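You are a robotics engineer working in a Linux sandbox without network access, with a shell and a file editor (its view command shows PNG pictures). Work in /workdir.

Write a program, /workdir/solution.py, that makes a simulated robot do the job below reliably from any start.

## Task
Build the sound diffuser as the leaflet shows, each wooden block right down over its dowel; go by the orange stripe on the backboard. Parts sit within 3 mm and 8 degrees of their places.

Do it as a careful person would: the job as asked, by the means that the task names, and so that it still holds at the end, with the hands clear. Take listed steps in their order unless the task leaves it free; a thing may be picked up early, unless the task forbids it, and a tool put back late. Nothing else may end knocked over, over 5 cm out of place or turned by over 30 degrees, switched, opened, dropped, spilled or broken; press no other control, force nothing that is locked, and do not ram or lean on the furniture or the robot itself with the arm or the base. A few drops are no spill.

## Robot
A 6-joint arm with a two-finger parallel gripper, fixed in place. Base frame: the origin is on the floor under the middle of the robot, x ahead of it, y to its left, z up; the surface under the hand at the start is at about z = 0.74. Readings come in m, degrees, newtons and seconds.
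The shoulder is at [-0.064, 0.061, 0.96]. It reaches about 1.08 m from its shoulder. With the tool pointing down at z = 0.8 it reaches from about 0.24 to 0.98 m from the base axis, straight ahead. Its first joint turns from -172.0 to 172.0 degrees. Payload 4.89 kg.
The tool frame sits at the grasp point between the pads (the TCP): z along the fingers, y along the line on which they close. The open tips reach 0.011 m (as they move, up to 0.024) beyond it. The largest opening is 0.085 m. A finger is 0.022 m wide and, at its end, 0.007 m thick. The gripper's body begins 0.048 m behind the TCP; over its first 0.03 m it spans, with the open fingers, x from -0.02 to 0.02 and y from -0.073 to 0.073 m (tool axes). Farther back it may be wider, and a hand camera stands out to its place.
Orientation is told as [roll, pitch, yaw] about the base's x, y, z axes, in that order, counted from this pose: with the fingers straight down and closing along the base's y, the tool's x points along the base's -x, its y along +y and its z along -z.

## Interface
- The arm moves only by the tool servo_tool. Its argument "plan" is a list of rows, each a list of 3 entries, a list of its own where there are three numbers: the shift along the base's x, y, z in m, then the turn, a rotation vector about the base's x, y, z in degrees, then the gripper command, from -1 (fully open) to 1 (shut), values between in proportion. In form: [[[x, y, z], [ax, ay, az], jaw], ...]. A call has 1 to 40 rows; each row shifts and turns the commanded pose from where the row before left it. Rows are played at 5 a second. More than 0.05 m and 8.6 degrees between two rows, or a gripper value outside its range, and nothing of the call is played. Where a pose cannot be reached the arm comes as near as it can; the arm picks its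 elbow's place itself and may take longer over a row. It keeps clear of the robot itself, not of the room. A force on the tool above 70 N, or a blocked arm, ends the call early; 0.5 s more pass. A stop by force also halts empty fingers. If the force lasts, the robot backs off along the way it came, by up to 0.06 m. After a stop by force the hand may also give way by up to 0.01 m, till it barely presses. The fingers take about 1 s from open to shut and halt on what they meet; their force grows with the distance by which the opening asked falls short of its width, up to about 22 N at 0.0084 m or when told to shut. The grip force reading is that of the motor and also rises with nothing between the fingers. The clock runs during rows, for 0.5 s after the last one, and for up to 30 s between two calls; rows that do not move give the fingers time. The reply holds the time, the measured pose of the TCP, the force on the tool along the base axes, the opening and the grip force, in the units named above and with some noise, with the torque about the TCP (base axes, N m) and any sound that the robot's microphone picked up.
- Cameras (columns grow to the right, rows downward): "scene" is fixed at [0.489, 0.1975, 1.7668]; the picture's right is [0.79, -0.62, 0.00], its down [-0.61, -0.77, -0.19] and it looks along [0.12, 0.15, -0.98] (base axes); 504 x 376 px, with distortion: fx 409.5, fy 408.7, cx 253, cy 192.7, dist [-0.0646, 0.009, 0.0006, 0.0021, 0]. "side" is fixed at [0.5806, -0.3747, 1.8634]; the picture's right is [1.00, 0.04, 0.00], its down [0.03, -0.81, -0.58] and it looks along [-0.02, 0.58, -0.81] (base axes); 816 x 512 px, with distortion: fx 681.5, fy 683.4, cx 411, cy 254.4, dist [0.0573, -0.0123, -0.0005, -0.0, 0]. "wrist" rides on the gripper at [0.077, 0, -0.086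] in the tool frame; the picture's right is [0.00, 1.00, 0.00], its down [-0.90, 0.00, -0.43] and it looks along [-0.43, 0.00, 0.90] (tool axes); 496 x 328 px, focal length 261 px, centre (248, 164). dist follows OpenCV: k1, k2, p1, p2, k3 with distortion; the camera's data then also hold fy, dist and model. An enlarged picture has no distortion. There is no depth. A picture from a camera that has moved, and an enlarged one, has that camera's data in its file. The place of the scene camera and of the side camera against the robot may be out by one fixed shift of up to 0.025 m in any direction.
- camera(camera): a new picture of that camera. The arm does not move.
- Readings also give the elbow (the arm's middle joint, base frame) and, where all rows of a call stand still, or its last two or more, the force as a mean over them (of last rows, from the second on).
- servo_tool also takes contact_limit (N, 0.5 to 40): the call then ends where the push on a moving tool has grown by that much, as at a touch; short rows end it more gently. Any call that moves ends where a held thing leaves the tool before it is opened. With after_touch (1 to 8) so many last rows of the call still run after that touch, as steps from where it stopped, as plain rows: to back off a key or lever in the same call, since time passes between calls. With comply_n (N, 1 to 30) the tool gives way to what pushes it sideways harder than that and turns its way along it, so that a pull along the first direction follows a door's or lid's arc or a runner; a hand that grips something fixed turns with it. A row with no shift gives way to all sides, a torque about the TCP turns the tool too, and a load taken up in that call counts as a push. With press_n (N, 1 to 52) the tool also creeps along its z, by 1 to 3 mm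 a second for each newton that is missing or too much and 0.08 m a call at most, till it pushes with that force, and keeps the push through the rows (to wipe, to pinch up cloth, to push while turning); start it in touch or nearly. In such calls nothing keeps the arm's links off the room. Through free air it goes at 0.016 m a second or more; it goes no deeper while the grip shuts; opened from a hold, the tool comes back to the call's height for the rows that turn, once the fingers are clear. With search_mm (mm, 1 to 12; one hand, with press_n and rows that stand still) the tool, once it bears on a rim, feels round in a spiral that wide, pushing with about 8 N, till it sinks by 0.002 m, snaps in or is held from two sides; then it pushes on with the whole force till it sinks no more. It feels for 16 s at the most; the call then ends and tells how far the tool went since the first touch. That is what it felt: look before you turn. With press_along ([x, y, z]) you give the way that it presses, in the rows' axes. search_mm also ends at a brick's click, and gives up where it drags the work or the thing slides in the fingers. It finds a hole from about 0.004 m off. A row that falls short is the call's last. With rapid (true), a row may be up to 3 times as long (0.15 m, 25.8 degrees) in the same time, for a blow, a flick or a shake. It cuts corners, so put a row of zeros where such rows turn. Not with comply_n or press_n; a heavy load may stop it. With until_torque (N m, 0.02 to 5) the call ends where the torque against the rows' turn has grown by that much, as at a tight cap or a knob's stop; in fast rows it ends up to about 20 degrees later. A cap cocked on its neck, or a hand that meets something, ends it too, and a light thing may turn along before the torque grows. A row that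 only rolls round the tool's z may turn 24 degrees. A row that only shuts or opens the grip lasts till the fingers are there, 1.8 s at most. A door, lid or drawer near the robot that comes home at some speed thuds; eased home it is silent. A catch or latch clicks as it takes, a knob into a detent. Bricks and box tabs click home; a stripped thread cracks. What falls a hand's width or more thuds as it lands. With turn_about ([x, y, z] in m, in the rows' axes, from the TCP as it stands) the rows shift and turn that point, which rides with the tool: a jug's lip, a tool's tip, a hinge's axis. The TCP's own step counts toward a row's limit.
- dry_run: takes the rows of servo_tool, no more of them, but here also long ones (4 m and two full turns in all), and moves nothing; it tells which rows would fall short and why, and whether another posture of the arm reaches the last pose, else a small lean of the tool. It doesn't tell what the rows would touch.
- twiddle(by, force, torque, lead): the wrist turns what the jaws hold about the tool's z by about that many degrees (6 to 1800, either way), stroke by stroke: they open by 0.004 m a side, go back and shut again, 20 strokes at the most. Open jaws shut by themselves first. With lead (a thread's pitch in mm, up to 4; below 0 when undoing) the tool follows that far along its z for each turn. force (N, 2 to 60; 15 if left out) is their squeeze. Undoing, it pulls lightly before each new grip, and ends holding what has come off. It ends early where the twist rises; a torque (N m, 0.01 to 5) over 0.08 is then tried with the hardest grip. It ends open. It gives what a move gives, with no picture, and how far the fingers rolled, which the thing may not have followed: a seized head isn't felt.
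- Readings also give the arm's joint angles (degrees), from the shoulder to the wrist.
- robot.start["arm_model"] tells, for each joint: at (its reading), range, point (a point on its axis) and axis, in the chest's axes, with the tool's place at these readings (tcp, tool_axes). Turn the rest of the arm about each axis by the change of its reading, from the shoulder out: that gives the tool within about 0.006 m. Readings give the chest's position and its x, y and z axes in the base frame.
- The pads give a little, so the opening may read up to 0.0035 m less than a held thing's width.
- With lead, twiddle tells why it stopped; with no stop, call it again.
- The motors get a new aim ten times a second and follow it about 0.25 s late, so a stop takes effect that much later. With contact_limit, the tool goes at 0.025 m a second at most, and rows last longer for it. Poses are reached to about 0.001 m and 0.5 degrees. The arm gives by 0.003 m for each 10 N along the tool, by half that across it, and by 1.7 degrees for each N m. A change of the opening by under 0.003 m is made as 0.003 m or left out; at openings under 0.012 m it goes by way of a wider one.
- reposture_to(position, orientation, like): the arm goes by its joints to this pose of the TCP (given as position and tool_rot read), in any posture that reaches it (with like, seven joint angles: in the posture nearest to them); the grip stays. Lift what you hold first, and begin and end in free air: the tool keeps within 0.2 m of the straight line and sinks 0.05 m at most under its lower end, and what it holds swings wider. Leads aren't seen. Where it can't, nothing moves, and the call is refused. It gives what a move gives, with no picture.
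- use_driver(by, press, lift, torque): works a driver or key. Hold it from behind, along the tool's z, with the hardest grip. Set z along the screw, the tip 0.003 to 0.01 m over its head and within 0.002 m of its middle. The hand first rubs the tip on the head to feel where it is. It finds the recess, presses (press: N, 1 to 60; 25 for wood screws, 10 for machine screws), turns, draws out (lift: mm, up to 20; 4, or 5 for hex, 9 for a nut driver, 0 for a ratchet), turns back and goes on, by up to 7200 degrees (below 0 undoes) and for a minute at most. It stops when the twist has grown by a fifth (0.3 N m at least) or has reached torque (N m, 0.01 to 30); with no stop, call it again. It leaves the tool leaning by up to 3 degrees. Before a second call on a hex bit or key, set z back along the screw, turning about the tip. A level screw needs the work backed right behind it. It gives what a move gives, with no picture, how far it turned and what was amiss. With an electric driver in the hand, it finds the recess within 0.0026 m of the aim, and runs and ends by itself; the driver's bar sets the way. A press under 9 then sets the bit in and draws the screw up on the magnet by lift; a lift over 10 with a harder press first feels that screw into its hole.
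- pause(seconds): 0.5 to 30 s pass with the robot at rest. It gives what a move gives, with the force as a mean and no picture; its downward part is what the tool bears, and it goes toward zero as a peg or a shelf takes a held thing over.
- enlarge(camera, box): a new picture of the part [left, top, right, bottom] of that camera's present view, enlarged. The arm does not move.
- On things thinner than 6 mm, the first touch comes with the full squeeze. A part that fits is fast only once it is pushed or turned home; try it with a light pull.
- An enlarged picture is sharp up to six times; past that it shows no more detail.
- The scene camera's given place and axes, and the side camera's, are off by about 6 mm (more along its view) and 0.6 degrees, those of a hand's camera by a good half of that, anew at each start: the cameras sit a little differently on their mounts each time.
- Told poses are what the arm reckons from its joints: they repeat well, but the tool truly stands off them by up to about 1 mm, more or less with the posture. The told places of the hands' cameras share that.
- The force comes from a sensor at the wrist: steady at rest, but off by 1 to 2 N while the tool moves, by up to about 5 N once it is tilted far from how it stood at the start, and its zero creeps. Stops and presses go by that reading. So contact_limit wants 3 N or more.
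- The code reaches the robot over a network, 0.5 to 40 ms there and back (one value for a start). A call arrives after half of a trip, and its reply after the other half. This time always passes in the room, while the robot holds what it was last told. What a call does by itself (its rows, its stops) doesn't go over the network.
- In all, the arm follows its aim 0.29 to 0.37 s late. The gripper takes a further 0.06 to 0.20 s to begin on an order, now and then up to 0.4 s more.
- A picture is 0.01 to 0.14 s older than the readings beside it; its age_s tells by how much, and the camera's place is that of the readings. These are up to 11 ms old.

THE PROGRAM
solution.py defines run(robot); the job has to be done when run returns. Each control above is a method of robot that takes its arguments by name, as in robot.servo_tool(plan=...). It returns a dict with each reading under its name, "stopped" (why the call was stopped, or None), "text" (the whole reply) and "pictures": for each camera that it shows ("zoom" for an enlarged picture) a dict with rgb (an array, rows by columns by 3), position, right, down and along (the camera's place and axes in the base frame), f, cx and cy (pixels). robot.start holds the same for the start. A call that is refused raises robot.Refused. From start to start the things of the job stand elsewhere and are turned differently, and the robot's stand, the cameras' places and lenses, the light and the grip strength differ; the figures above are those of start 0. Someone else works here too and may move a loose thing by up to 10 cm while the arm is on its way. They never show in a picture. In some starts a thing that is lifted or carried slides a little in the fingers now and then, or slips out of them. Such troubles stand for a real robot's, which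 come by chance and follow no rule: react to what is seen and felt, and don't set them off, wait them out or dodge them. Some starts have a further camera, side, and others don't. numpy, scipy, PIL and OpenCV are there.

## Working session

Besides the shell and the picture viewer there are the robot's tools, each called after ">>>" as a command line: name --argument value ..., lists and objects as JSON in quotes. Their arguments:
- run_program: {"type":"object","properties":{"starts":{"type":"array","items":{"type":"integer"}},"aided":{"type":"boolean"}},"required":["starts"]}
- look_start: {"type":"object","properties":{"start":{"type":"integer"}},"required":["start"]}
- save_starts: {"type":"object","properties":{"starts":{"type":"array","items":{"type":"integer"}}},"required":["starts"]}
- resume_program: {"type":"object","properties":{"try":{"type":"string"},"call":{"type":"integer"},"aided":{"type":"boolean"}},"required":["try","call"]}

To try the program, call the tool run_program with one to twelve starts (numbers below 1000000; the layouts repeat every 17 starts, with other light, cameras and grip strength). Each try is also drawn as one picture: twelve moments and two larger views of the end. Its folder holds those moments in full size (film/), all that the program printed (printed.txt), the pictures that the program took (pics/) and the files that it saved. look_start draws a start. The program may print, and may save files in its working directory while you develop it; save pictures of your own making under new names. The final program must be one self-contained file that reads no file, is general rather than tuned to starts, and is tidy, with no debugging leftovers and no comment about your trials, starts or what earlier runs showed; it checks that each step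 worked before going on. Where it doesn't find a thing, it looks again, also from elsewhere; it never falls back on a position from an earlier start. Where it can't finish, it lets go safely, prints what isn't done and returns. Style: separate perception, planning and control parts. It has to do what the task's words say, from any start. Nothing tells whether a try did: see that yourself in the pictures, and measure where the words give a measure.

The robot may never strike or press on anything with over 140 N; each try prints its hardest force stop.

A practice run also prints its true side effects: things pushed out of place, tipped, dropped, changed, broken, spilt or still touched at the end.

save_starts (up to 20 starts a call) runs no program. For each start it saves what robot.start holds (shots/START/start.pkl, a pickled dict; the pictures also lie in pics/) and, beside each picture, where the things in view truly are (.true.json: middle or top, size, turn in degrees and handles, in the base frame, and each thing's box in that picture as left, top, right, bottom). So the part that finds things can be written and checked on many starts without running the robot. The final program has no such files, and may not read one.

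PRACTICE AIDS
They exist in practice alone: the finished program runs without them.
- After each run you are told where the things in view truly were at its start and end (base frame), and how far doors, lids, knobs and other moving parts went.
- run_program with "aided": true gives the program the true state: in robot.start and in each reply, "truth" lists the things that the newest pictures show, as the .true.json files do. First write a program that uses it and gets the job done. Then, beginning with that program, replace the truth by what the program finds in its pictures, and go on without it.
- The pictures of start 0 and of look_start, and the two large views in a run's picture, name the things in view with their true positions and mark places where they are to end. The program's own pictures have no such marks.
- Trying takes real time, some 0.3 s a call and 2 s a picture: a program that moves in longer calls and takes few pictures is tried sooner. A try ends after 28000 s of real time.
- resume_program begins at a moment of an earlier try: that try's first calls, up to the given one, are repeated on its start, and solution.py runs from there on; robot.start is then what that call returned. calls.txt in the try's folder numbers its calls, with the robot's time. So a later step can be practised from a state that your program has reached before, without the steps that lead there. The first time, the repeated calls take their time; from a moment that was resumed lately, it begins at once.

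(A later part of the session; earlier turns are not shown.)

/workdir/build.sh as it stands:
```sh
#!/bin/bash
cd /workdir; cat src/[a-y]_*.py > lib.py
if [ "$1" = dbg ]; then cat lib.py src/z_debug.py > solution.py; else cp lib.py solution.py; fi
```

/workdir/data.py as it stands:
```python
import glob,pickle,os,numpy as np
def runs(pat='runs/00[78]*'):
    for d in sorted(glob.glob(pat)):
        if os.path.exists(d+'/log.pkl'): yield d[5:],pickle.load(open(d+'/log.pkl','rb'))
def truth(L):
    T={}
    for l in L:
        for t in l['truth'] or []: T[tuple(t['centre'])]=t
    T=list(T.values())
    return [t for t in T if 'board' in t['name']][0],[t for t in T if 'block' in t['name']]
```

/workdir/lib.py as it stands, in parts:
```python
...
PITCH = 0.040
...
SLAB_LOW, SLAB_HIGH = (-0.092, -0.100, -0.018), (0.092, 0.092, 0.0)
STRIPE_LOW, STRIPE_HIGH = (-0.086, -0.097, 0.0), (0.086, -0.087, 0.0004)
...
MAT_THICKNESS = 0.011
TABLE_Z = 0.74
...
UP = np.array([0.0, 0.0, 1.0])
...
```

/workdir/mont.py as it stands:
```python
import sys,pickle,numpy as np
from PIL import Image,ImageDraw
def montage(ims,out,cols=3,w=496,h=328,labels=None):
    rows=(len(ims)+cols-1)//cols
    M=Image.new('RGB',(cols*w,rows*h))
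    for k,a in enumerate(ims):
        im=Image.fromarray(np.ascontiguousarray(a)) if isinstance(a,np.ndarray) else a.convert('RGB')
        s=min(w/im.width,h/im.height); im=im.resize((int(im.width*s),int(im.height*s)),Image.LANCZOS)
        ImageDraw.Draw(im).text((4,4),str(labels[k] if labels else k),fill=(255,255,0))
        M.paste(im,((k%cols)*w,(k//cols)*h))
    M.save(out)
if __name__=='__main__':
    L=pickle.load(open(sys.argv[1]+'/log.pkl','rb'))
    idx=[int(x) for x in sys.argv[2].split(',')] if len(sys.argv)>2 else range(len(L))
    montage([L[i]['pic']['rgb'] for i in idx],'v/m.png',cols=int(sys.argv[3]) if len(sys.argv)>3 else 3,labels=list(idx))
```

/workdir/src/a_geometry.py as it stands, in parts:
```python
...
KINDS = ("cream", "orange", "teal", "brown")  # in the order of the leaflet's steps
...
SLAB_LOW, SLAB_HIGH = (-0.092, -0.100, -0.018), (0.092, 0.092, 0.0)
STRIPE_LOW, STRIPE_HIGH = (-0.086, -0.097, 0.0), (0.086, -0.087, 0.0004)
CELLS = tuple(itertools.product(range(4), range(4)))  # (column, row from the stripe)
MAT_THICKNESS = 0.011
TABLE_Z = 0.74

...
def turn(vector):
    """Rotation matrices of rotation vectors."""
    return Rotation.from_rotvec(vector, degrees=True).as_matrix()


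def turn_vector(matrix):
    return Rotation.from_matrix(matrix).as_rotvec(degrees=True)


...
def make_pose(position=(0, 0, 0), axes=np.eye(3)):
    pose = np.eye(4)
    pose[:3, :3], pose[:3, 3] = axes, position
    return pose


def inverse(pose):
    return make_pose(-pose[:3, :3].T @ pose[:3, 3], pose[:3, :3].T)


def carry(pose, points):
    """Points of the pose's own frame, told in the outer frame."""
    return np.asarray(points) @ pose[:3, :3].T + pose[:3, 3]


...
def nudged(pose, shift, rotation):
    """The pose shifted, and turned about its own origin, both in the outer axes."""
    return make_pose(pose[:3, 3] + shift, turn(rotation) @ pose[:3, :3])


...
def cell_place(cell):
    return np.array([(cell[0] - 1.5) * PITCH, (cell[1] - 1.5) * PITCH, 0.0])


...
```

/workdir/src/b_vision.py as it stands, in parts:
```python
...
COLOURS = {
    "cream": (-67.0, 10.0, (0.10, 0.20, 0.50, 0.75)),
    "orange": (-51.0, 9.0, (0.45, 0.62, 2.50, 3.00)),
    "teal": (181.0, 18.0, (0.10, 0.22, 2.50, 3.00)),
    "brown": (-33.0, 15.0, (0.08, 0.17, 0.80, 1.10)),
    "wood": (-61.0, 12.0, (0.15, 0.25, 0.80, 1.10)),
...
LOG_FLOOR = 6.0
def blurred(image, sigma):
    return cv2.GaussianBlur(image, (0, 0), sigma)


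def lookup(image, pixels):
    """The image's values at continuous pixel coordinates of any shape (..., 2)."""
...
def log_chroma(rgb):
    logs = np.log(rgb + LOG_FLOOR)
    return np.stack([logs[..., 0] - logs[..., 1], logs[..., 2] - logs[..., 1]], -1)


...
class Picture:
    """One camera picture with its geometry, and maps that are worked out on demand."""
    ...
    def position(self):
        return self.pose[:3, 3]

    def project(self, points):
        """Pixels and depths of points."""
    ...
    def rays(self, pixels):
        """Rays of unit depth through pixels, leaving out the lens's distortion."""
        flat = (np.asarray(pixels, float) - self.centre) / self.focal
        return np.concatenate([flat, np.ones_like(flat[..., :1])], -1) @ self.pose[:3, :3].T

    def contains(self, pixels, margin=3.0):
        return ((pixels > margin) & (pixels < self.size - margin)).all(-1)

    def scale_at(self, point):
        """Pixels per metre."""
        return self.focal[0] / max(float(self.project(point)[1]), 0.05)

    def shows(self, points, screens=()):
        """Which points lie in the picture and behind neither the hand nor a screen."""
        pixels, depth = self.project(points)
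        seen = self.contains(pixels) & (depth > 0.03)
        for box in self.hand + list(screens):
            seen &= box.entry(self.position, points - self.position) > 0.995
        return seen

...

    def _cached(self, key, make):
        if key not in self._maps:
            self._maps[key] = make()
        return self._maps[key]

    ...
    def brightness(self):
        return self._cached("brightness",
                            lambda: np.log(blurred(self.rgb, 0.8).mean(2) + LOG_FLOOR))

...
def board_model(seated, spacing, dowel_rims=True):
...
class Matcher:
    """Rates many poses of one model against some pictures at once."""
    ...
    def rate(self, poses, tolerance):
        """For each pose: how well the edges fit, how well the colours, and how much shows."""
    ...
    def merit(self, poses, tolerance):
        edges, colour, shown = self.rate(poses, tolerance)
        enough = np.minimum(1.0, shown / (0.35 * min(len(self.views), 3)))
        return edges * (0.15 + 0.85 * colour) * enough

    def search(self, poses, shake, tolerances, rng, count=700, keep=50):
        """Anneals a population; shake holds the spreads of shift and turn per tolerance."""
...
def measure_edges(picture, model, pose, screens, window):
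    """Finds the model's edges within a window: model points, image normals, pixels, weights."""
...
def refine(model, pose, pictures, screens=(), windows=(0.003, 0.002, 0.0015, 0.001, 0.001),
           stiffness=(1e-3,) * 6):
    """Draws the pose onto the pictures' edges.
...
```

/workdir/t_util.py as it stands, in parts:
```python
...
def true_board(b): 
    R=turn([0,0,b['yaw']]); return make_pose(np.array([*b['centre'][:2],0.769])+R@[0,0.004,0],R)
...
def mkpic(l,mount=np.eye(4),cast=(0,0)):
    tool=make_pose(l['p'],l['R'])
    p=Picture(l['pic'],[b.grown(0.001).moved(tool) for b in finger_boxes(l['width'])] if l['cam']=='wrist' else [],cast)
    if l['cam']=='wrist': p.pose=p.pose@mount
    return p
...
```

```bash
cd /workdir; cat > src/c_find.py <<'E'

# ======================================================================================
# Perception: the backboard and the camera's mount
# ======================================================================================

LEVEL = (1e-3, 1e-3, 1e-3, 1e4, 1e4, 1e-3)
LEVEL_AT_HEIGHT = (1e-3, 1e-3, 1e4, 1e4, 1e4, 1e-3)


def search_board(pictures, seated, guess, spread, swing, rng, height_known=True, screens=()):
    """The best pose within spread and swing of a guess, with its merit."""
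    count = int(np.clip((spread / 0.005) ** 2 * swing / 2, 600, 20000))
    poses = np.repeat(guess[None], count, 0)
    poses[1:, :2, 3] += rng.uniform(-spread, spread, (count - 1, 2))
    poses[1:, :3, :3] = turn(rng.uniform(-swing, swing, (count - 1, 1)) * UP) @ guess[:3, :3]
    shake = np.array([1, 1, 0 if height_known else 1, 0, 0, 600.0])
    matcher = Matcher(board_model(seated, 0.03, dowel_rims=False), pictures, screens)
    best = matcher.search(poses, shake, (0.005, 0.004, 0.003, 0.002, 0.001), rng, 400, 30)[0]
    return track_board(pictures, seated, best, height_known, screens)


def track_board(pictures, seated, guess, height_known=True, screens=()):
    """The pose close to a guess, with its merit."""
    fine = min(picture.scale_at(guess[:3, 3]) for picture in pictures) > 900
    model = board_model(seated, 0.008, dowel_rims=fine)
    pose = refine(model, guess, pictures, screens, stiffness=LEVEL_AT_HEIGHT if height_known else LEVEL)
    edges, colour, shown = Matcher(model, pictures, screens).rate(pose[None], 0.0008)
    return pose, float(edges[0] * (0.3 + 0.7 * colour[0]) * min(1.0, shown[0] / 0.08))


def level_grid(centre, half, step):
    """Points of a level square grid, rows along y."""
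    ticks = np.arange(-half, half, step)
    x, y = np.meshgrid(ticks, ticks)
    return np.stack([x, y, np.zeros_like(x)], -1) + centre


def peaks(image, count, radius, floor):
    """Row and column of the highest spots of a map that lie a radius apart."""
    image, found = image.astype(np.float32), []
    while len(found) < count and image.max() > floor:
        row, column = np.unravel_index(np.argmax(image), image.shape)
        found.append((row, column))
        cv2.circle(image, (int(column), int(row)), int(radius), floor, -1)
    return found


def spot_board(picture, rng):
    """Looks for the backboard anywhere in a picture: dark patches with some orange nearby."""
    height = TABLE_Z + MAT_THICKNESS - SLAB_LOW[2]
    ray = picture.rays(picture.size / 2)
    grid = level_grid(picture.position + ray * (height - picture.position[2]) / ray[2], 0.7, 0.004)
    pixels = picture.project(grid)[0]
    light = np.clip(lookup(picture.brightness(), pixels), 3.6, None)
    dark = cv2.blur(light, (75, 75)) - cv2.blur(light, (43, 43))
    grey = cv2.blur(lookup(picture.colour("grey"), pixels) * picture.contains(pixels), (43, 43))
    orange = cv2.blur(lookup(picture.colour("orange"), pixels), (55, 55))
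    promise = dark * grey * np.minimum(orange / 0.01, 1.0)
    found = [search_board([picture], {}, make_pose(grid[spot]), 0.025, 180, rng)
             for spot in peaks(promise, 4, 15, 0.01)]
    return max(found, key=lambda item: item[1], default=(None, 0.0))


def fit_mount(pictures, poses):
    """The wrist camera's true place against its told one, and the backboard's pose.

    Each picture comes with the backboard's pose as that picture alone has it.
    """
    model = board_model({}, 0.008)
    found = []
    for picture, pose in zip(pictures, poses):
        pose = refine(model, pose, [picture], windows=(0.0015, 0.001, 0.001))
        found.append((picture, *measure_edges(picture, model, pose, (), 0.001)))

    def unpack(values):
        return (make_pose(values[:3] * 0.001, turn(values[3:6])),
                nudged(poses[0], values[6:9] * 0.001, UP * values[9]))

    def misses(values):
        mount, board = unpack(values)
        parts = [values[:3] / 5, values[3:6] / 0.5]
        for picture, own, normal, pixels, weight in found:
            points = carry(picture.pose @ inverse(mount) @ inverse(picture.pose) @ board, own)
            parts.append(((picture.project(points)[0] - pixels) * normal).sum(1) * np.sqrt(weight))
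        return np.concatenate(parts)

    result = least_squares(misses, np.zeros(10), loss="soft_l1", f_scale=0.7)
    return (*unpack(result.x), float(np.median(np.abs(result.fun))))


def colour_cast(pictures, board):
    """The camera's cast, from the grey mat round the backboard."""
    ring = np.array([[x, y, SLAB_LOW[2]] for x in np.linspace(-0.115, 0.115, 12) for y in (-0.115, 0.11)])
    points = carry(board, np.concatenate([ring, ring[:, [1, 0, 2]]]))
    chroma = np.concatenate([
        lookup(picture.chroma(), picture.project(points[picture.shows(points)])[0]) + picture.cast
        for picture in pictures])
    return np.median(chroma[np.linalg.norm(chroma, axis=1) < 0.22], axis=0)

E
./build.sh; cat > t2.py <<'E'
from t_util import *
import time
rng=np.random.default_rng(0); CAL={}; res={}
for name,L in runs():
    b,bl=truth(L); B=true_board(b)
    t0=time.time(); s,m=spot_board(mkpic(L[0]),rng); t1=time.time()
    P=[mkpic(l) for l in L if l['tag']=='calib']
    F=[search_board([p],{},s,0.035,8,rng,False) for p in P]
    mount,T,r=fit_mount(P,[f[0] for f in F]); cast=colour_cast(P,T)
    CAL[name]=(mount,T,cast)
    print(name[9:].ljust(3),'scene',(inverse(B)@s)[:3,3]*1000,round(m,2),round(t1-t0,1),np.array([f[1] for f in F]),'| board',(inverse(B)@T)[:3,3]*1000,turn_vector((inverse(B)@T)[:3,:3])[2].round(2),'mount',mount[:3,3]*1000,turn_vector(mount[:3,:3]),round(r,2),cast)
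    model=board_model({},0.008)
    for p in P:
        p.pose=p.pose@mount
        T2=refine(model,T,[p],windows=(0.001,0.001))
        own,n,px,w=measure_edges(p,model,T2,(),0.0015)
        ray=p.rays(px); X=carry(T2,own); Y=p.position+ray*((X[:,2]-p.position[2])/ray[:,2])[:,None]; Y=carry(inverse(T2),Y)
        for o,y in zip(own,Y):
            for k in(0,1):
                for v in(SLAB_LOW,SLAB_HIGH,STRIPE_LOW,STRIPE_HIGH):
                    if abs(o[k]-v[k])<1e-7 and o[2]<0.005: res.setdefault((k,v[k]),[]).append(y[k]*1000)
            if o[2]>0.005:
                c=(np.round(o[:2]/PITCH-.5)+.5)*PITCH; res.setdefault('r',[]).append(np.linalg.norm(y[:2]-c)*1000)
for k,v in res.items(): print(k,np.percentile(v,[15,50,85]))
pickle.dump(CAL,open('cal.pkl','wb'))
for i in range(17):
    s=pickle.load(open(f'shots/{i}/start.pkl','rb'))
    import json; b=json.load(open(f'shots/{i}/pics/000_scene.true.json'))['things'][0]; B=true_board(b)
    s,m=spot_board(Picture(s['pictures']['scene']),rng); print(i,(inverse(B)@s)[:2,3]*1000,turn_vector((inverse(B)@s)[:3,:3])[2].round(1),round(m,2),end=' | ')
E
python3 t2.py
```

```text
1   scene [4.51 8.78 0.  ] 0.63 0.9 [0.82 0.84 0.82 0.82 0.65] | board [-0.49 -0.16 -0.24] -0.15 mount [-0.85  4.07 -3.34] [0.   0.03 0.21] 0.21 [ 0.   -0.02]
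3   scene [-21.17   3.84   0.  ] 0.37 0.8 [0.85 0.83 0.85 0.83 0.68] | board [ 0.9   0.87 -0.37] -0.08 mount [-0.67 -2.63 -0.81] [ 0.34 -0.32  0.19] 0.26 [-0.04  0.06]
4   scene [-12.99   1.25   0.  ] 0.72 0.9 [0.83 0.79 0.83 0.75 0.79] | board [ 0.19  0.61 -0.08] 0.28 mount [0.62 0.16 0.93] [-0.18 -0.07 -0.22] 0.25 [ 0.02 -0.04]
0   scene [-7.71 18.22  0.  ] 0.59 0.8 [0.78 0.82 0.84 0.79 0.75] | board [0.49 0.42 0.71] -0.01 mount [ 1.7  -2.27  4.33] [-0.03 -0.12 -0.23] 0.23 [ 0.02 -0.01]
10  scene [-188.01   76.03   -0.  ] 0.13 0.8 [0.13 0.41 0.18 0.18 0.1 ] | board [-178.5    -5.41   19.46] -168.25 mount [-18.69  -5.65  -9.36] [ -1.82   3.69 -10.33] 0.99 [ 0.07 -0.03]
11  scene [8.47 1.91 0.  ] 0.43 0.8 [0.78 0.56 0.74 0.51 0.73] | board [-0.25 -0.2  -0.21] 0.27 mount [ 2.22 -0.95 -6.48] [-0.2  -0.06 -0.48] 0.17 [-0.04  0.04]
13  scene [ -1.1  -21.03  -0.  ] 0.39 0.8 [0.85 0.81 0.84 0.8  0.7 ] | board [ 0.68  0.46 -0.48] -0.31 mount [-0.91  0.9  -1.99] [ 0.16 -0.19  0.58] 0.2 [0.   0.02]
14  scene [ -7.7  -12.84   0.  ] 0.5 0.8 [0.82 0.77 0.84 0.79 0.78] | board [-0.44  0.09 -0.61] -0.05 mount [ 1.81 -5.38  4.33] [ 0.4  -0.72  0.24] 0.21 [ 0.05 -0.04]
16  scene [ 4.74  9.13 -0.  ] 0.51 0.8 [0.84 0.78 0.83 0.82 0.79] | board [ 0.51 -0.08 -0.48] -0.29 mount [-0.59 -1.76  0.44] [ 0.53  0.29 -0.07] 0.21 [ 0.   -0.01]
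2   scene [-3.64 -6.    0.  ] 0.57 0.8 [0.77 0.83 0.82 0.77 0.62] | board [0.09 0.55 0.15] 0.36 mount [-3.21 -1.54 -4.38] [-0.3  -0.06 -0.1 ] 0.21 [ 0.03 -0.04]
5   scene [  8.39 -14.14   0.  ] 0.46 0.8 [0.78 0.81 0.76 0.84 0.75] | board [-0.89 -0.05 -0.51] 0.59 mount [ 3.72  1.86 -7.58] [-0.44 -0.02 -0.06] 0.22 [0.01 0.03]
6   scene [-10.85  11.33   0.  ] 0.73 0.8 [0.8  0.78 0.85 0.77 0.77] | board [ 0.41  0.43 -0.33] -0.08 mount [ 1.24 -2.22 -7.19] [ 0.09 -0.11 -0.39] 0.23 [ 0.03 -0.05]
7   scene [ 8.59 10.19 -0.  ] 0.62 0.9 [0.78 0.76 0.78 0.8  0.67] | board [0.61 0.06 0.4 ] -0.03 mount [-3.38  0.81  7.44] [-0.16 -0.2   0.19] 0.26 [0.01 0.01]
(1, -0.1) [-100.21 -100.07  -99.93]
(0, -0.092) [-92.13 -92.01 -91.87]
(0, 0.092) [91.78 91.97 92.13]
(1, -0.097) [-96.73 -96.58 -96.45]
(1, -0.087) [-87.22 -87.08 -87.01]
(0, -0.086) [-86.03 -85.74 -85.4 ]
(0, 0.086) [85.24 85.79 86.04]
r [3.85 4.04 4.25]
(1, 0.092) [91.85 91.96 92.05]
0 [-7.65 18.18] 0.2 0.59 | 1 [4.53 8.78] -0.6 0.6 | 2 [-4.27 -6.07] 0.1 0.54 | 3 [-21.11   3.88] 0.1 0.39 | 4 [-12.97   1.25] 0.3 0.72 | 5 [  8.32 -14.15] 0.1 0.46 | 6 [-10.84   5.78] 179.8 0.45 | 7 [ 8.73 10.16] 0.4 0.63 | 8 [ 3.94 -5.71] 0.5 0.63 | 9 [-1.67  0.97] 0.0 0.64 | 10 [ 33.23 -12.36] 0.8 0.19 | 11 [9.31 1.85] 0.0 0.41 | 12 [ 8.8  -7.28] -0.2 0.51 | 13 [ -1.21 -21.05] 0.1 0.39 | 14 [ -3.39 -12.83] 0.3 0.54 | 15 [-2.47 -5.07] 0.2 0.56 | 16 [4.74 9.15] -0.1 0.5 | 
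```

```bash
cd /workdir; python3 - <<'E'
s=open('src/a_geometry.py').read()
s=s.replace("(-0.086, -0.097, 0.0), (0.086, -0.087, 0.0004)","(-0.0859, -0.0967, 0.0), (0.0859, -0.087, 0.0004)")
s=s.replace("MAT_THICKNESS = 0.011","MAT_THICKNESS = 0.011\nPLAN_SCALE = 0.5  # of the leaflet's view from above")
open('src/a_geometry.py','w').write(s)
s=open('src/b_vision.py').read()
s=s.replace('''    def _cached(self, key, make):''','''    def set_cast(self, cast):
        self.cast = np.array(cast, np.float32)
        self._maps = {key: value for key, value in self._maps.items()
                      if key != "chroma" and key not in COLOURS}

    def _cached(self, key, make):''')
open('src/b_vision.py','w').write(s)
s=open('src/c_find.py').read()
a=s.index('def spot_board'); b=s.index('def fit_mount')
s=s[:a]+'''def spot_board(picture, rng):
    """Looks for the bare backboard anywhere in a picture, starting from dark grey patches."""
    height = TABLE_Z + MAT_THICKNESS - SLAB_LOW[2]
    ray = picture.rays(picture.size / 2)
    grid = level_grid(picture.position + ray * (height - picture.position[2]) / ray[2], 0.7, 0.004)
    pixels = picture.project(grid)[0]
    light = np.clip(lookup(picture.brightness(), pixels), 3.6, None)
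    dark = cv2.blur(light, (75, 75)) - cv2.blur(light, (43, 43))
    chroma = lookup(picture.chroma(), pixels) + picture.cast
    grey = (np.linalg.norm(chroma, axis=2) < 0.25) & picture.contains(pixels)
    best = (None, 0.0)
    for row, column in peaks(dark * cv2.blur(np.float32(grey), (43, 43)), 8, 18, 0.01):
        patch = chroma[max(row - 15, 0):row + 15, max(column - 15, 0):column + 15]
        picture.set_cast(np.median(patch, axis=(0, 1)))
        found = search_board([picture], {}, make_pose(grid[row, column]), 0.025, 180, rng, False)
        if found[1] > best[1] and abs(found[0][2, 3] - height) < 0.06:
            best = found
        if best[1] > 0.55:
            break
    return best


'''+s[b:]
open('src/c_find.py','w').write(s)
E
cat > src/d_leaflet.py <<'E'

# ======================================================================================
# Perception: the leaflet
# ======================================================================================

# Printed colours against the paper: log(R/G), log(B/G) and log brightness.
INKS = {"cream": (0.10, -0.27, -0.25), "orange": (0.48, -0.62, -0.60),
        "teal": (-0.55, -0.02, -0.70), "brown": (0.33, -0.20, -1.15)}
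PLAN_CORNERS = np.array([[SLAB_LOW[0], SLAB_LOW[1]], [SLAB_LOW[0], SLAB_HIGH[1]],
                         [SLAB_HIGH[0], SLAB_HIGH[1]], [SLAB_HIGH[0], SLAB_LOW[1]]], np.float32)


@dataclass
class Reading:
    """The leaflet's view from above, as one picture shows it."""
    plan: dict
    doubt: float
    pose: np.ndarray  # of the printed backboard


def dark_quadrangles(picture):
    """Outlines of dark four-sided patches, clockwise as seen."""
    grey = blurred(picture.rgb.max(2), 0.7)
    for level in np.percentile(grey, 97) * np.array([0.3, 0.38, 0.46, 0.55, 0.65]):
        for width in (1, 3):
            mask = cv2.morphologyEx(np.uint8(grey < level), cv2.MORPH_OPEN, np.ones((width, width)))
            for contour in cv2.findContours(mask, cv2.RETR_LIST, cv2.CHAIN_APPROX_SIMPLE)[0]:
                hull = cv2.convexHull(contour, clockwise=False)
                area = cv2.contourArea(hull)
                corners = cv2.approxPolyDP(hull, 0.025 * cv2.arcLength(hull, True), True)
                if area > 1500 and len(corners) == 4 and cv2.contourArea(corners) > 0.9 * area:
                    yield corners[:, 0].astype(np.float32) + 0.5


def decode_plan(picture, corners):
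    """The plan within corners that begin at the stripe's left end, with how doubtful it is."""
    homography = cv2.getPerspectiveTransform(PLAN_CORNERS, corners)

    def colours(points):
        points = np.array(points, np.float32)
        pixels = cv2.perspectiveTransform(points.reshape(-1, 1, 2), homography).reshape(points.shape)
        rgb = lookup(picture.rgb, pixels)
        return np.concatenate([log_chroma(rgb), np.log(rgb[..., 1:2] + LOG_FLOOR)], -1)

    paper = np.median(colours([(x, y) for x in (-0.104, 0.104) for y in (-0.06, 0, 0.06)]), axis=0)
    spots = np.array(list(itertools.product((-0.009, 0, 0.009), repeat=2)))
    cells = colours([cell_place(cell)[:2] + spots for cell in CELLS]) - paper
    stripe = colours([[(x, y) for y in (-0.094, -0.092, -0.09)] for x in (-0.06, -0.02, 0.02, 0.06)])
    redness = ((stripe - paper)[..., 0] - (stripe - paper)[..., 1]).max(1).min()
    inks = np.array([INKS[kind] for kind in KINDS])
    misses = np.linalg.norm((cells[:, :, None] - inks) * [1, 1, 0.4], axis=3)
    misses = np.percentile(misses, 75, axis=1)
    ranked = np.sort(misses, axis=1)
    plan = {cell: KINDS[k] for cell, k in zip(CELLS, misses.argmin(1))}
    sound = redness > 0.45 and len(set(plan.values())) > 2
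    return plan, float((ranked[:, 0] / ranked[:, 1]).max()) if sound else np.inf


def read_leaflet(picture):
    """The least doubtful reading of the view from above, or None."""
    found = [(*decode_plan(picture, corners), corners) for outline in dark_quadrangles(picture)
             for corners in (np.roll(outline, k, axis=0) for k in range(4))]
    plan, doubt, corners = min(found, key=lambda item: item[1], default=(None, np.inf, None))
    if doubt > 0.7:
        return None
    printed = np.c_[PLAN_CORNERS * PLAN_SCALE, np.zeros(4)]
    flat = np.ascontiguousarray((corners - picture.centre) / picture.focal)
    _, rotations, places, _ = cv2.solvePnPGeneric(printed, flat, np.eye(3), None, flags=cv2.SOLVEPNP_IPPE)
    poses = [picture.pose @ make_pose(place.ravel(), cv2.Rodrigues(rotation)[0])
             for rotation, place in zip(rotations, places)]
    return Reading(plan, doubt, min(poses, key=lambda pose: abs(pose[2, 0]) - 0.3 * pose[2, 1]))

E
./build.sh; cat > t3.py <<'E'
from t_util import *
import time,json
rng=np.random.default_rng(0); CAL=pickle.load(open('cal.pkl','rb'))
def txt(p): return '/'.join(''.join(p[(c,r)][0] for c in range(4)) for r in (3,2,1,0))
ims=[]
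for name,L in runs():
    b,bl=truth(L); B=true_board(b); out=[]
    for l in L:
        if l['tag'] in('sceneleaf','leaf'):
            p=mkpic(l,CAL[name][0] if name!='008_start10' else np.eye(4)); r=read_leaflet(p)
            out.append(r and f"{txt(r.plan)} {r.doubt:.2f} {r.pose[:3,3]-B[:3,3]} {Rotation.from_matrix(r.pose[:3,:3]).as_euler('xyz',degrees=True).round()}")
            if not r: ims.append(l['pic']['rgb'])
    print(name[9:].ljust(3),*out)
if ims: montage(ims[:6],'v/m.png')
for i in range(17):
    s=pickle.load(open(f'shots/{i}/start.pkl','rb'))
    b=json.load(open(f'shots/{i}/pics/000_scene.true.json'))['things'][0]; B=true_board(b)
    s,m=spot_board(Picture(s['pictures']['scene']),rng); print(i,((inverse(B)@s)[:3,3]*1000).round(),turn_vector((inverse(B)@s)[:3,:3])[2].round(1),round(m,2),end=' | ')
E
python3 t3.py
```

```text
1   tbco/cobt/btob/octc 0.44 [0.19 0.06 0.09] [ 60.   0. -46.] tbco/cobt/btob/octc 0.45 [0.19 0.08 0.05] [ 60.   0. -46.]
3   tbco/cobt/btob/octc 0.52 [0.24 0.06 0.09] [ 59.  -0. -44.] tbco/cobt/btob/octc 0.53 [0.25 0.06 0.05] [ 60.   1. -46.]
4   tbco/cobt/btob/octc 0.40 [0.22 0.08 0.08] [ 60.   0. -45.] tbco/cobt/btob/octc 0.45 [0.24 0.08 0.05] [ 59.   1. -44.]
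0   tbco/cobt/btob/octc 0.44 [0.23 0.09 0.1 ] [ 59.   0. -45.] tbco/cobt/btob/octc 0.45 [0.23 0.09 0.05] [ 60.   0. -45.]
10  tbco/cobt/btob/octc 0.43 [0.22 0.07 0.1 ] [ 59.  -0. -44.] tbco/cobt/btob/octc 0.43 [0.24 0.09 0.05] [ 61.  -0. -45.]
11  tbco/cobt/btob/octc 0.48 [0.24 0.09 0.09] [ 60.  -1. -43.] tbco/cobt/btob/octc 0.46 [0.23 0.09 0.05] [ 60.  -0. -44.]
13  tbco/cobt/btob/octc 0.51 [0.25 0.02 0.07] [ 58.  -1. -47.] tbco/cobt/btob/octc 0.52 [0.26 0.04 0.05] [ 61.  -0. -47.]
14  tbco/cobt/btob/octc 0.43 [0.23 0.05 0.1 ] [ 60.  -0. -45.] tbco/cobt/btob/octc 0.41 [0.25 0.07 0.05] [ 60.   0. -46.]
16  tbco/cobt/btob/octc 0.44 [0.27 0.07 0.08] [ 60.  -1. -44.] tbco/cobt/btob/octc 0.47 [0.27 0.07 0.05] [ 61.  -0. -45.]
2   tbco/cobt/btob/octc 0.43 [0.24 0.05 0.1 ] [ 61.  -0. -44.] tbco/cobt/btob/octc 0.44 [0.26 0.07 0.05] [ 60.   0. -43.]
5   tbco/cobt/btob/octc 0.44 [0.17 0.13 0.07] [ 60.   1. -45.] tbco/cobt/btob/octc 0.46 [0.19 0.13 0.04] [ 61.  -0. -45.]
6   tbco/cobt/btob/octc 0.37 [0.23 0.07 0.09] [ 61.  -0. -46.] tbco/cobt/btob/octc 0.46 [0.25 0.07 0.05] [ 60.  -0. -46.]
7   tbco/cobt/btob/octc 0.50 [0.25 0.06 0.09] [ 62.  -1. -46.] tbco/cobt/btob/octc 0.51 [0.24 0.07 0.05] [ 60.   1. -44.]
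0 [-5. 14. 15.] 0.0 0.56 | 1 [ 2. 12. 15.] -0.3 0.44 | 2 [-3. -7.  6.] 0.1 0.4 | 3 [-15.  -1.  17.] -0.2 0.51 | 4 [-13.   1.   1.] 0.3 0.68 | 5 [ 11. -14.   8.] 0.3 0.54 | 6 [-11.   5.   2.] 179.8 0.45 | 7 [ 8. 11. -1.] 0.4 0.59 | 8 [ 2. -9. 11.] 0.6 0.64 | 9 [-5. -3. 18.] -0.0 0.53 | 10 [ -2. -14.   9.] 0.8 0.39 | 11 [ 7.  5. 20.] 0.0 0.43 | 12 [10. -9.  5.] -0.3 0.5 | 13 [ -5. -18. -13.] 0.1 0.45 | 14 [ -3. -16.  15.] 0.4 0.44 | 15 [-1. -7.  8.] 0.2 0.55 | 16 [0. 8. 8.] 0.1 0.5 | 
```

```bash
cd /workdir && ls -la . src && cat build.sh && cat src/a_geometry.py
```

```text
.:
total 148
drwxr-xr-x  8 agent agent  4096 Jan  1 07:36 .
drwxr-xr-x 22 root  root   4096 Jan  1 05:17 ..
-rw-r--r--  1 agent agent  2604 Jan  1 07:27 base.py
-rwxr-xr-x  1 agent agent   149 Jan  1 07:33 build.sh
-rw-r--r--  1 agent agent  5010 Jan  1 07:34 cal.pkl
-rw-r--r--  1 agent agent   404 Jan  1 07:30 data.py
-rw-r--r--  1 agent agent 34541 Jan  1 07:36 lib.py
-rw-r--r--  1 agent agent   858 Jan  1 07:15 mont.py
drwxr-xr-x  2 agent agent  4096 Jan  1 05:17 pics
drwxr-xr-x 23 agent agent  4096 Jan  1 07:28 runs
drwxr-xr-x 19 agent agent  4096 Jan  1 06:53 shots
-rw-r--r--  1 agent agent 34541 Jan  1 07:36 solution.py
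drwxr-xr-x  2 agent agent  4096 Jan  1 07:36 src
drwxr-xr-x  3 agent agent  4096 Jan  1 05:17 start0
-rw-r--r--  1 agent agent   813 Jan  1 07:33 t1.py
-rw-r--r--  1 agent agent  1794 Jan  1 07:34 t2.py
-rw-r--r--  1 agent agent  1030 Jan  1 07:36 t3.py
-rw-r--r--  1 agent agent  1219 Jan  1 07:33 t_util.py
drwxr-xr-x  2 agent agent  4096 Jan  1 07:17 v

src:
total 52
drwxr-xr-x 2 agent agent  4096 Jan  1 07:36 .
drwxr-xr-x 8 agent agent  4096 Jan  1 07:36 ..
-rw-r--r-- 1 agent agent  8543 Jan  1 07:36 a_geometry.py
-rw-r--r-- 1 agent agent 17031 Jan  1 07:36 b_vision.py
-rw-r--r-- 1 agent agent  5122 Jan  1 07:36 c_find.py
-rw-r--r-- 1 agent agent  3845 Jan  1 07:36 d_leaflet.py
#!/bin/bash
cd /workdir; cat src/[a-y]_*.py > lib.py
if [ "$1" = dbg ]; then cat lib.py src/z_debug.py > solution.py; else cp lib.py solution.py; fi
"""Builds the sound diffuser: reads the leaflet's plan and sets each block over its dowel.

Parts: known sizes, geometry, perception, planning, control and the job itself.
Lengths are in metres, angles in degrees, poses are 4 x 4 matrices in the base frame.
"""
import itertools
from dataclasses import dataclass, field

import cv2
import numpy as np
from scipy.optimize import least_squares
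from scipy.spatial.transform import Rotation

# ======================================================================================
# Known sizes
# ======================================================================================

KINDS = ("cream", "orange", "teal", "brown")  # in the order of the leaflet's steps
HEIGHT = {"cream": 0.025, "orange": 0.050, "teal": 0.075, "brown": 0.100}
SIDE = 0.038
HOLE_RADIUS = 0.0045

# The backboard's frame lies in its top face, amid the dowels, with the stripe toward -y.
PITCH = 0.040
DOWEL_RADIUS, DOWEL_HEIGHT, DOWEL_CHAMFER = 0.004, 0.012, 0.001
SLAB_LOW, SLAB_HIGH = (-0.092, -0.100, -0.018), (0.092, 0.092, 0.0)
STRIPE_LOW, STRIPE_HIGH = (-0.0859, -0.0967, 0.0), (0.0859, -0.087, 0.0004)
CELLS = tuple(itertools.product(range(4), range(4)))  # (column, row from the stripe)
MAT_THICKNESS = 0.011
PLAN_SCALE = 0.5  # of the leaflet's view from above
TABLE_Z = 0.74

CAMERA_PLACE = np.array([0.077, 0.0, -0.086])  # the wrist camera in the tool frame
CAMERA_ALONG = np.array([-0.43, 0.0, 0.903])
FULL_OPENING = 0.085


# ======================================================================================
# Geometry
# ======================================================================================

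UP = np.array([0.0, 0.0, 1.0])
FINGERS_DOWN = np.diag([-1.0, 1.0, -1.0])
CORNERS = np.array(list(itertools.product((-1.0, 1.0), repeat=3)))


def unit(vectors):
    return vectors / (np.linalg.norm(vectors, axis=-1, keepdims=True) + 1e-12)


def turn(vector):
    """Rotation matrices of rotation vectors."""
    return Rotation.from_rotvec(vector, degrees=True).as_matrix()


def turn_vector(matrix):
    return Rotation.from_matrix(matrix).as_rotvec(degrees=True)


def angle_between(a, b):
    return float(np.degrees(np.arccos(np.clip(unit(a) @ unit(b), -1, 1))))


def heading(vector):
    return float(np.degrees(np.arctan2(vector[1], vector[0])))


def level_direction(angle):
    return np.array([np.cos(np.radians(angle)), np.sin(np.radians(angle)), 0.0])


def wrap(angle, period=360.0):
    return (angle + period / 2) % period - period / 2


def make_pose(position=(0, 0, 0), axes=np.eye(3)):
    pose = np.eye(4)
    pose[:3, :3], pose[:3, 3] = axes, position
    return pose


def inverse(pose):
    return make_pose(-pose[:3, :3].T @ pose[:3, 3], pose[:3, :3].T)


def carry(pose, points):
    """Points of the pose's own frame, told in the outer frame."""
    return np.asarray(points) @ pose[:3, :3].T + pose[:3, 3]


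def shifted(pose, shift):
    return make_pose(pose[:3, 3] + shift, pose[:3, :3])


def nudged(pose, shift, rotation):
    """The pose shifted, and turned about its own origin, both in the outer axes."""
    return make_pose(pose[:3, 3] + shift, turn(rotation) @ pose[:3, :3])


def distance(a, b):
    return float(np.linalg.norm(a[:3, 3] - b[:3, 3]))


def tool_axes(yaw, pitch=0.0, roll=0.0):
    return Rotation.from_euler("ZYX", [yaw, pitch, roll], degrees=True).as_matrix() @ FINGERS_DOWN


@dataclass
class Box:
    pose: np.ndarray
    half: np.ndarray

    @staticmethod
    def between(low, high):
        low, high = np.array(low, float), np.array(high, float)
        return Box(make_pose((low + high) / 2), np.abs(high - low) / 2)

    def moved(self, pose):
        return Box(pose @ self.pose, self.half)

    def grown(self, margin):
        return Box(self.pose, self.half + margin)

    def corners(self):
        return carry(self.pose, CORNERS * self.half)

    def entry(self, origin, rays):
        """For rays from one origin: the multiple of each at which it enters the box."""
        start = carry(inverse(self.pose), origin)
        local = rays @ self.pose[:3, :3]
        local[np.abs(local) < 1e-9] = 1e-9
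        middle, spread = -start / local, self.half / np.abs(local)
        enter, leave = (middle - spread).max(-1), (middle + spread).min(-1)
        return np.where((enter < leave) & (leave > 0), enter, np.inf)


def gaps(poses, halves, obstacles):
    """Least gap between the boxes (poses, halves) and each obstacle, by separating axes."""
    other_poses = np.array([box.pose for box in obstacles])
    other_halves = np.array([box.half for box in obstacles])
    offsets = poses[:, None, :3, 3] - other_poses[None, :, :3, 3]
    outside = np.abs(np.einsum("nmi,mij->nmj", offsets, other_poses[:, :3, :3])) - other_halves
    gap = np.linalg.norm(np.maximum(outside, 0), axis=2) - np.linalg.norm(halves, axis=1)[:, None]
    n, m = np.nonzero(gap < 0.03)
    mine, theirs = poses[n, :3, :3], other_poses[m, :3, :3]
    a, b = mine.transpose(0, 2, 1), theirs.transpose(0, 2, 1)
    crossed = np.cross(a[:, :, None], b[:, None]).reshape(-1, 9, 3)
    axes = np.concatenate([a, b, crossed], axis=1)
    sound = np.linalg.norm(axes, axis=2) > 1e-3
    axes = unit(axes)
    apart = (np.abs(axes @ offsets[n, m][:, :, None]) - np.abs(axes @ mine) @ halves[n][:, :, None]
             - np.abs(axes @ theirs) @ other_halves[m][:, :, None])[..., 0]
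    gap[n, m] = np.maximum(gap[n, m], np.where(sound, apart, -np.inf).max(1, initial=-np.inf))
    return gap.min(0)


def tip_reach(opening):
    """How far the finger tips stand beyond the TCP."""
    return float(np.interp(opening, [0.0, 0.038, 0.056, 0.085], [0.024, 0.0225, 0.0195, 0.011]))


def finger_boxes(opening):
    """Pads first, then the links behind them, in the tool frame."""
    tip, inner = tip_reach(opening), opening / 2
    parts = [(0.011, inner, inner + 0.0075, 0.0, 0.038),
             (0.008, inner + 0.007, inner + 0.0145, 0.006, 0.040),
             (0.014, inner, inner + 0.035, 0.038, 0.058),
             (0.019, inner, max(0.066, inner + 0.035), 0.054, 0.082),
             (0.020, inner - 0.010, 0.076, 0.080, 0.112)]
    return [Box.between((-x, side * y0, tip - back), (x, side * y1, tip - front))
            for x, y0, y1, front, back in parts for side in (-1, 1)]


def hand_boxes(opening):
    """Fingers, palm, body, plug and camera, in the tool frame."""
    return finger_boxes(opening) + [
        Box.between((-0.019, -0.030, -0.090), (0.019, 0.030, tip_reach(opening) - 0.046)),
        Box.between((-0.039, -0.039, -0.200), (0.039, 0.039, -0.088)),
        Box.between((-0.058, -0.016, -0.130), (-0.033, 0.016, -0.086)),
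        Box.between((0.039, -0.015, -0.125), (0.101, 0.015, -0.084))]


def block_half(kind):
    return np.array([SIDE, SIDE, HEIGHT[kind]]) / 2


def cell_place(cell):
    return np.array([(cell[0] - 1.5) * PITCH, (cell[1] - 1.5) * PITCH, 0.0])


def seat_pose(cell, kind):
    """A block right down over its dowel, in the backboard's frame."""
    return make_pose(cell_place(cell) + UP * HEIGHT[kind] / 2)


@dataclass(eq=False)
class Block:
    """The frame lies in the block's middle; the hole is in the face toward -z."""
    kind: str
    pose: np.ndarray

    @property
    def box(self):
        return Box(self.pose, block_half(self.kind))

    @property
    def centre(self):
        return self.pose[:3, 3]

    @property
    def tilt(self):
        return angle_between(self.pose[:3, 2], UP)


@dataclass
class World:
    """What the robot believes about the things on the table."""
    board: np.ndarray = None
    plan: dict = None
    seated: dict = field(default_factory=dict)
    loose: list = field(default_factory=list)
    leaflet: Box = None
    ground: object = None

    @property
    def mat_z(self):
        return self.board[2, 3] + SLAB_LOW[2]

    @property
    def table_z(self):
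        return self.mat_z - MAT_THICKNESS

    def seated_boxes(self):
        return [Box(self.board @ seat_pose(cell, kind), block_half(kind))
                for cell, kind in self.seated.items()]

    def slab(self):
        return Box.between(SLAB_LOW, SLAB_HIGH).moved(self.board)

    def dowel_boxes(self, but=None):
        half = np.array([DOWEL_RADIUS, DOWEL_RADIUS, DOWEL_HEIGHT / 2])
        return [Box(self.board @ make_pose(cell_place(cell) + UP * half[2]), half)
                for cell in CELLS if cell not in self.seated and cell != but]

    def block_boxes(self, but=None):
        return [block.box for block in self.loose if block is not but] + self.seated_boxes()
```

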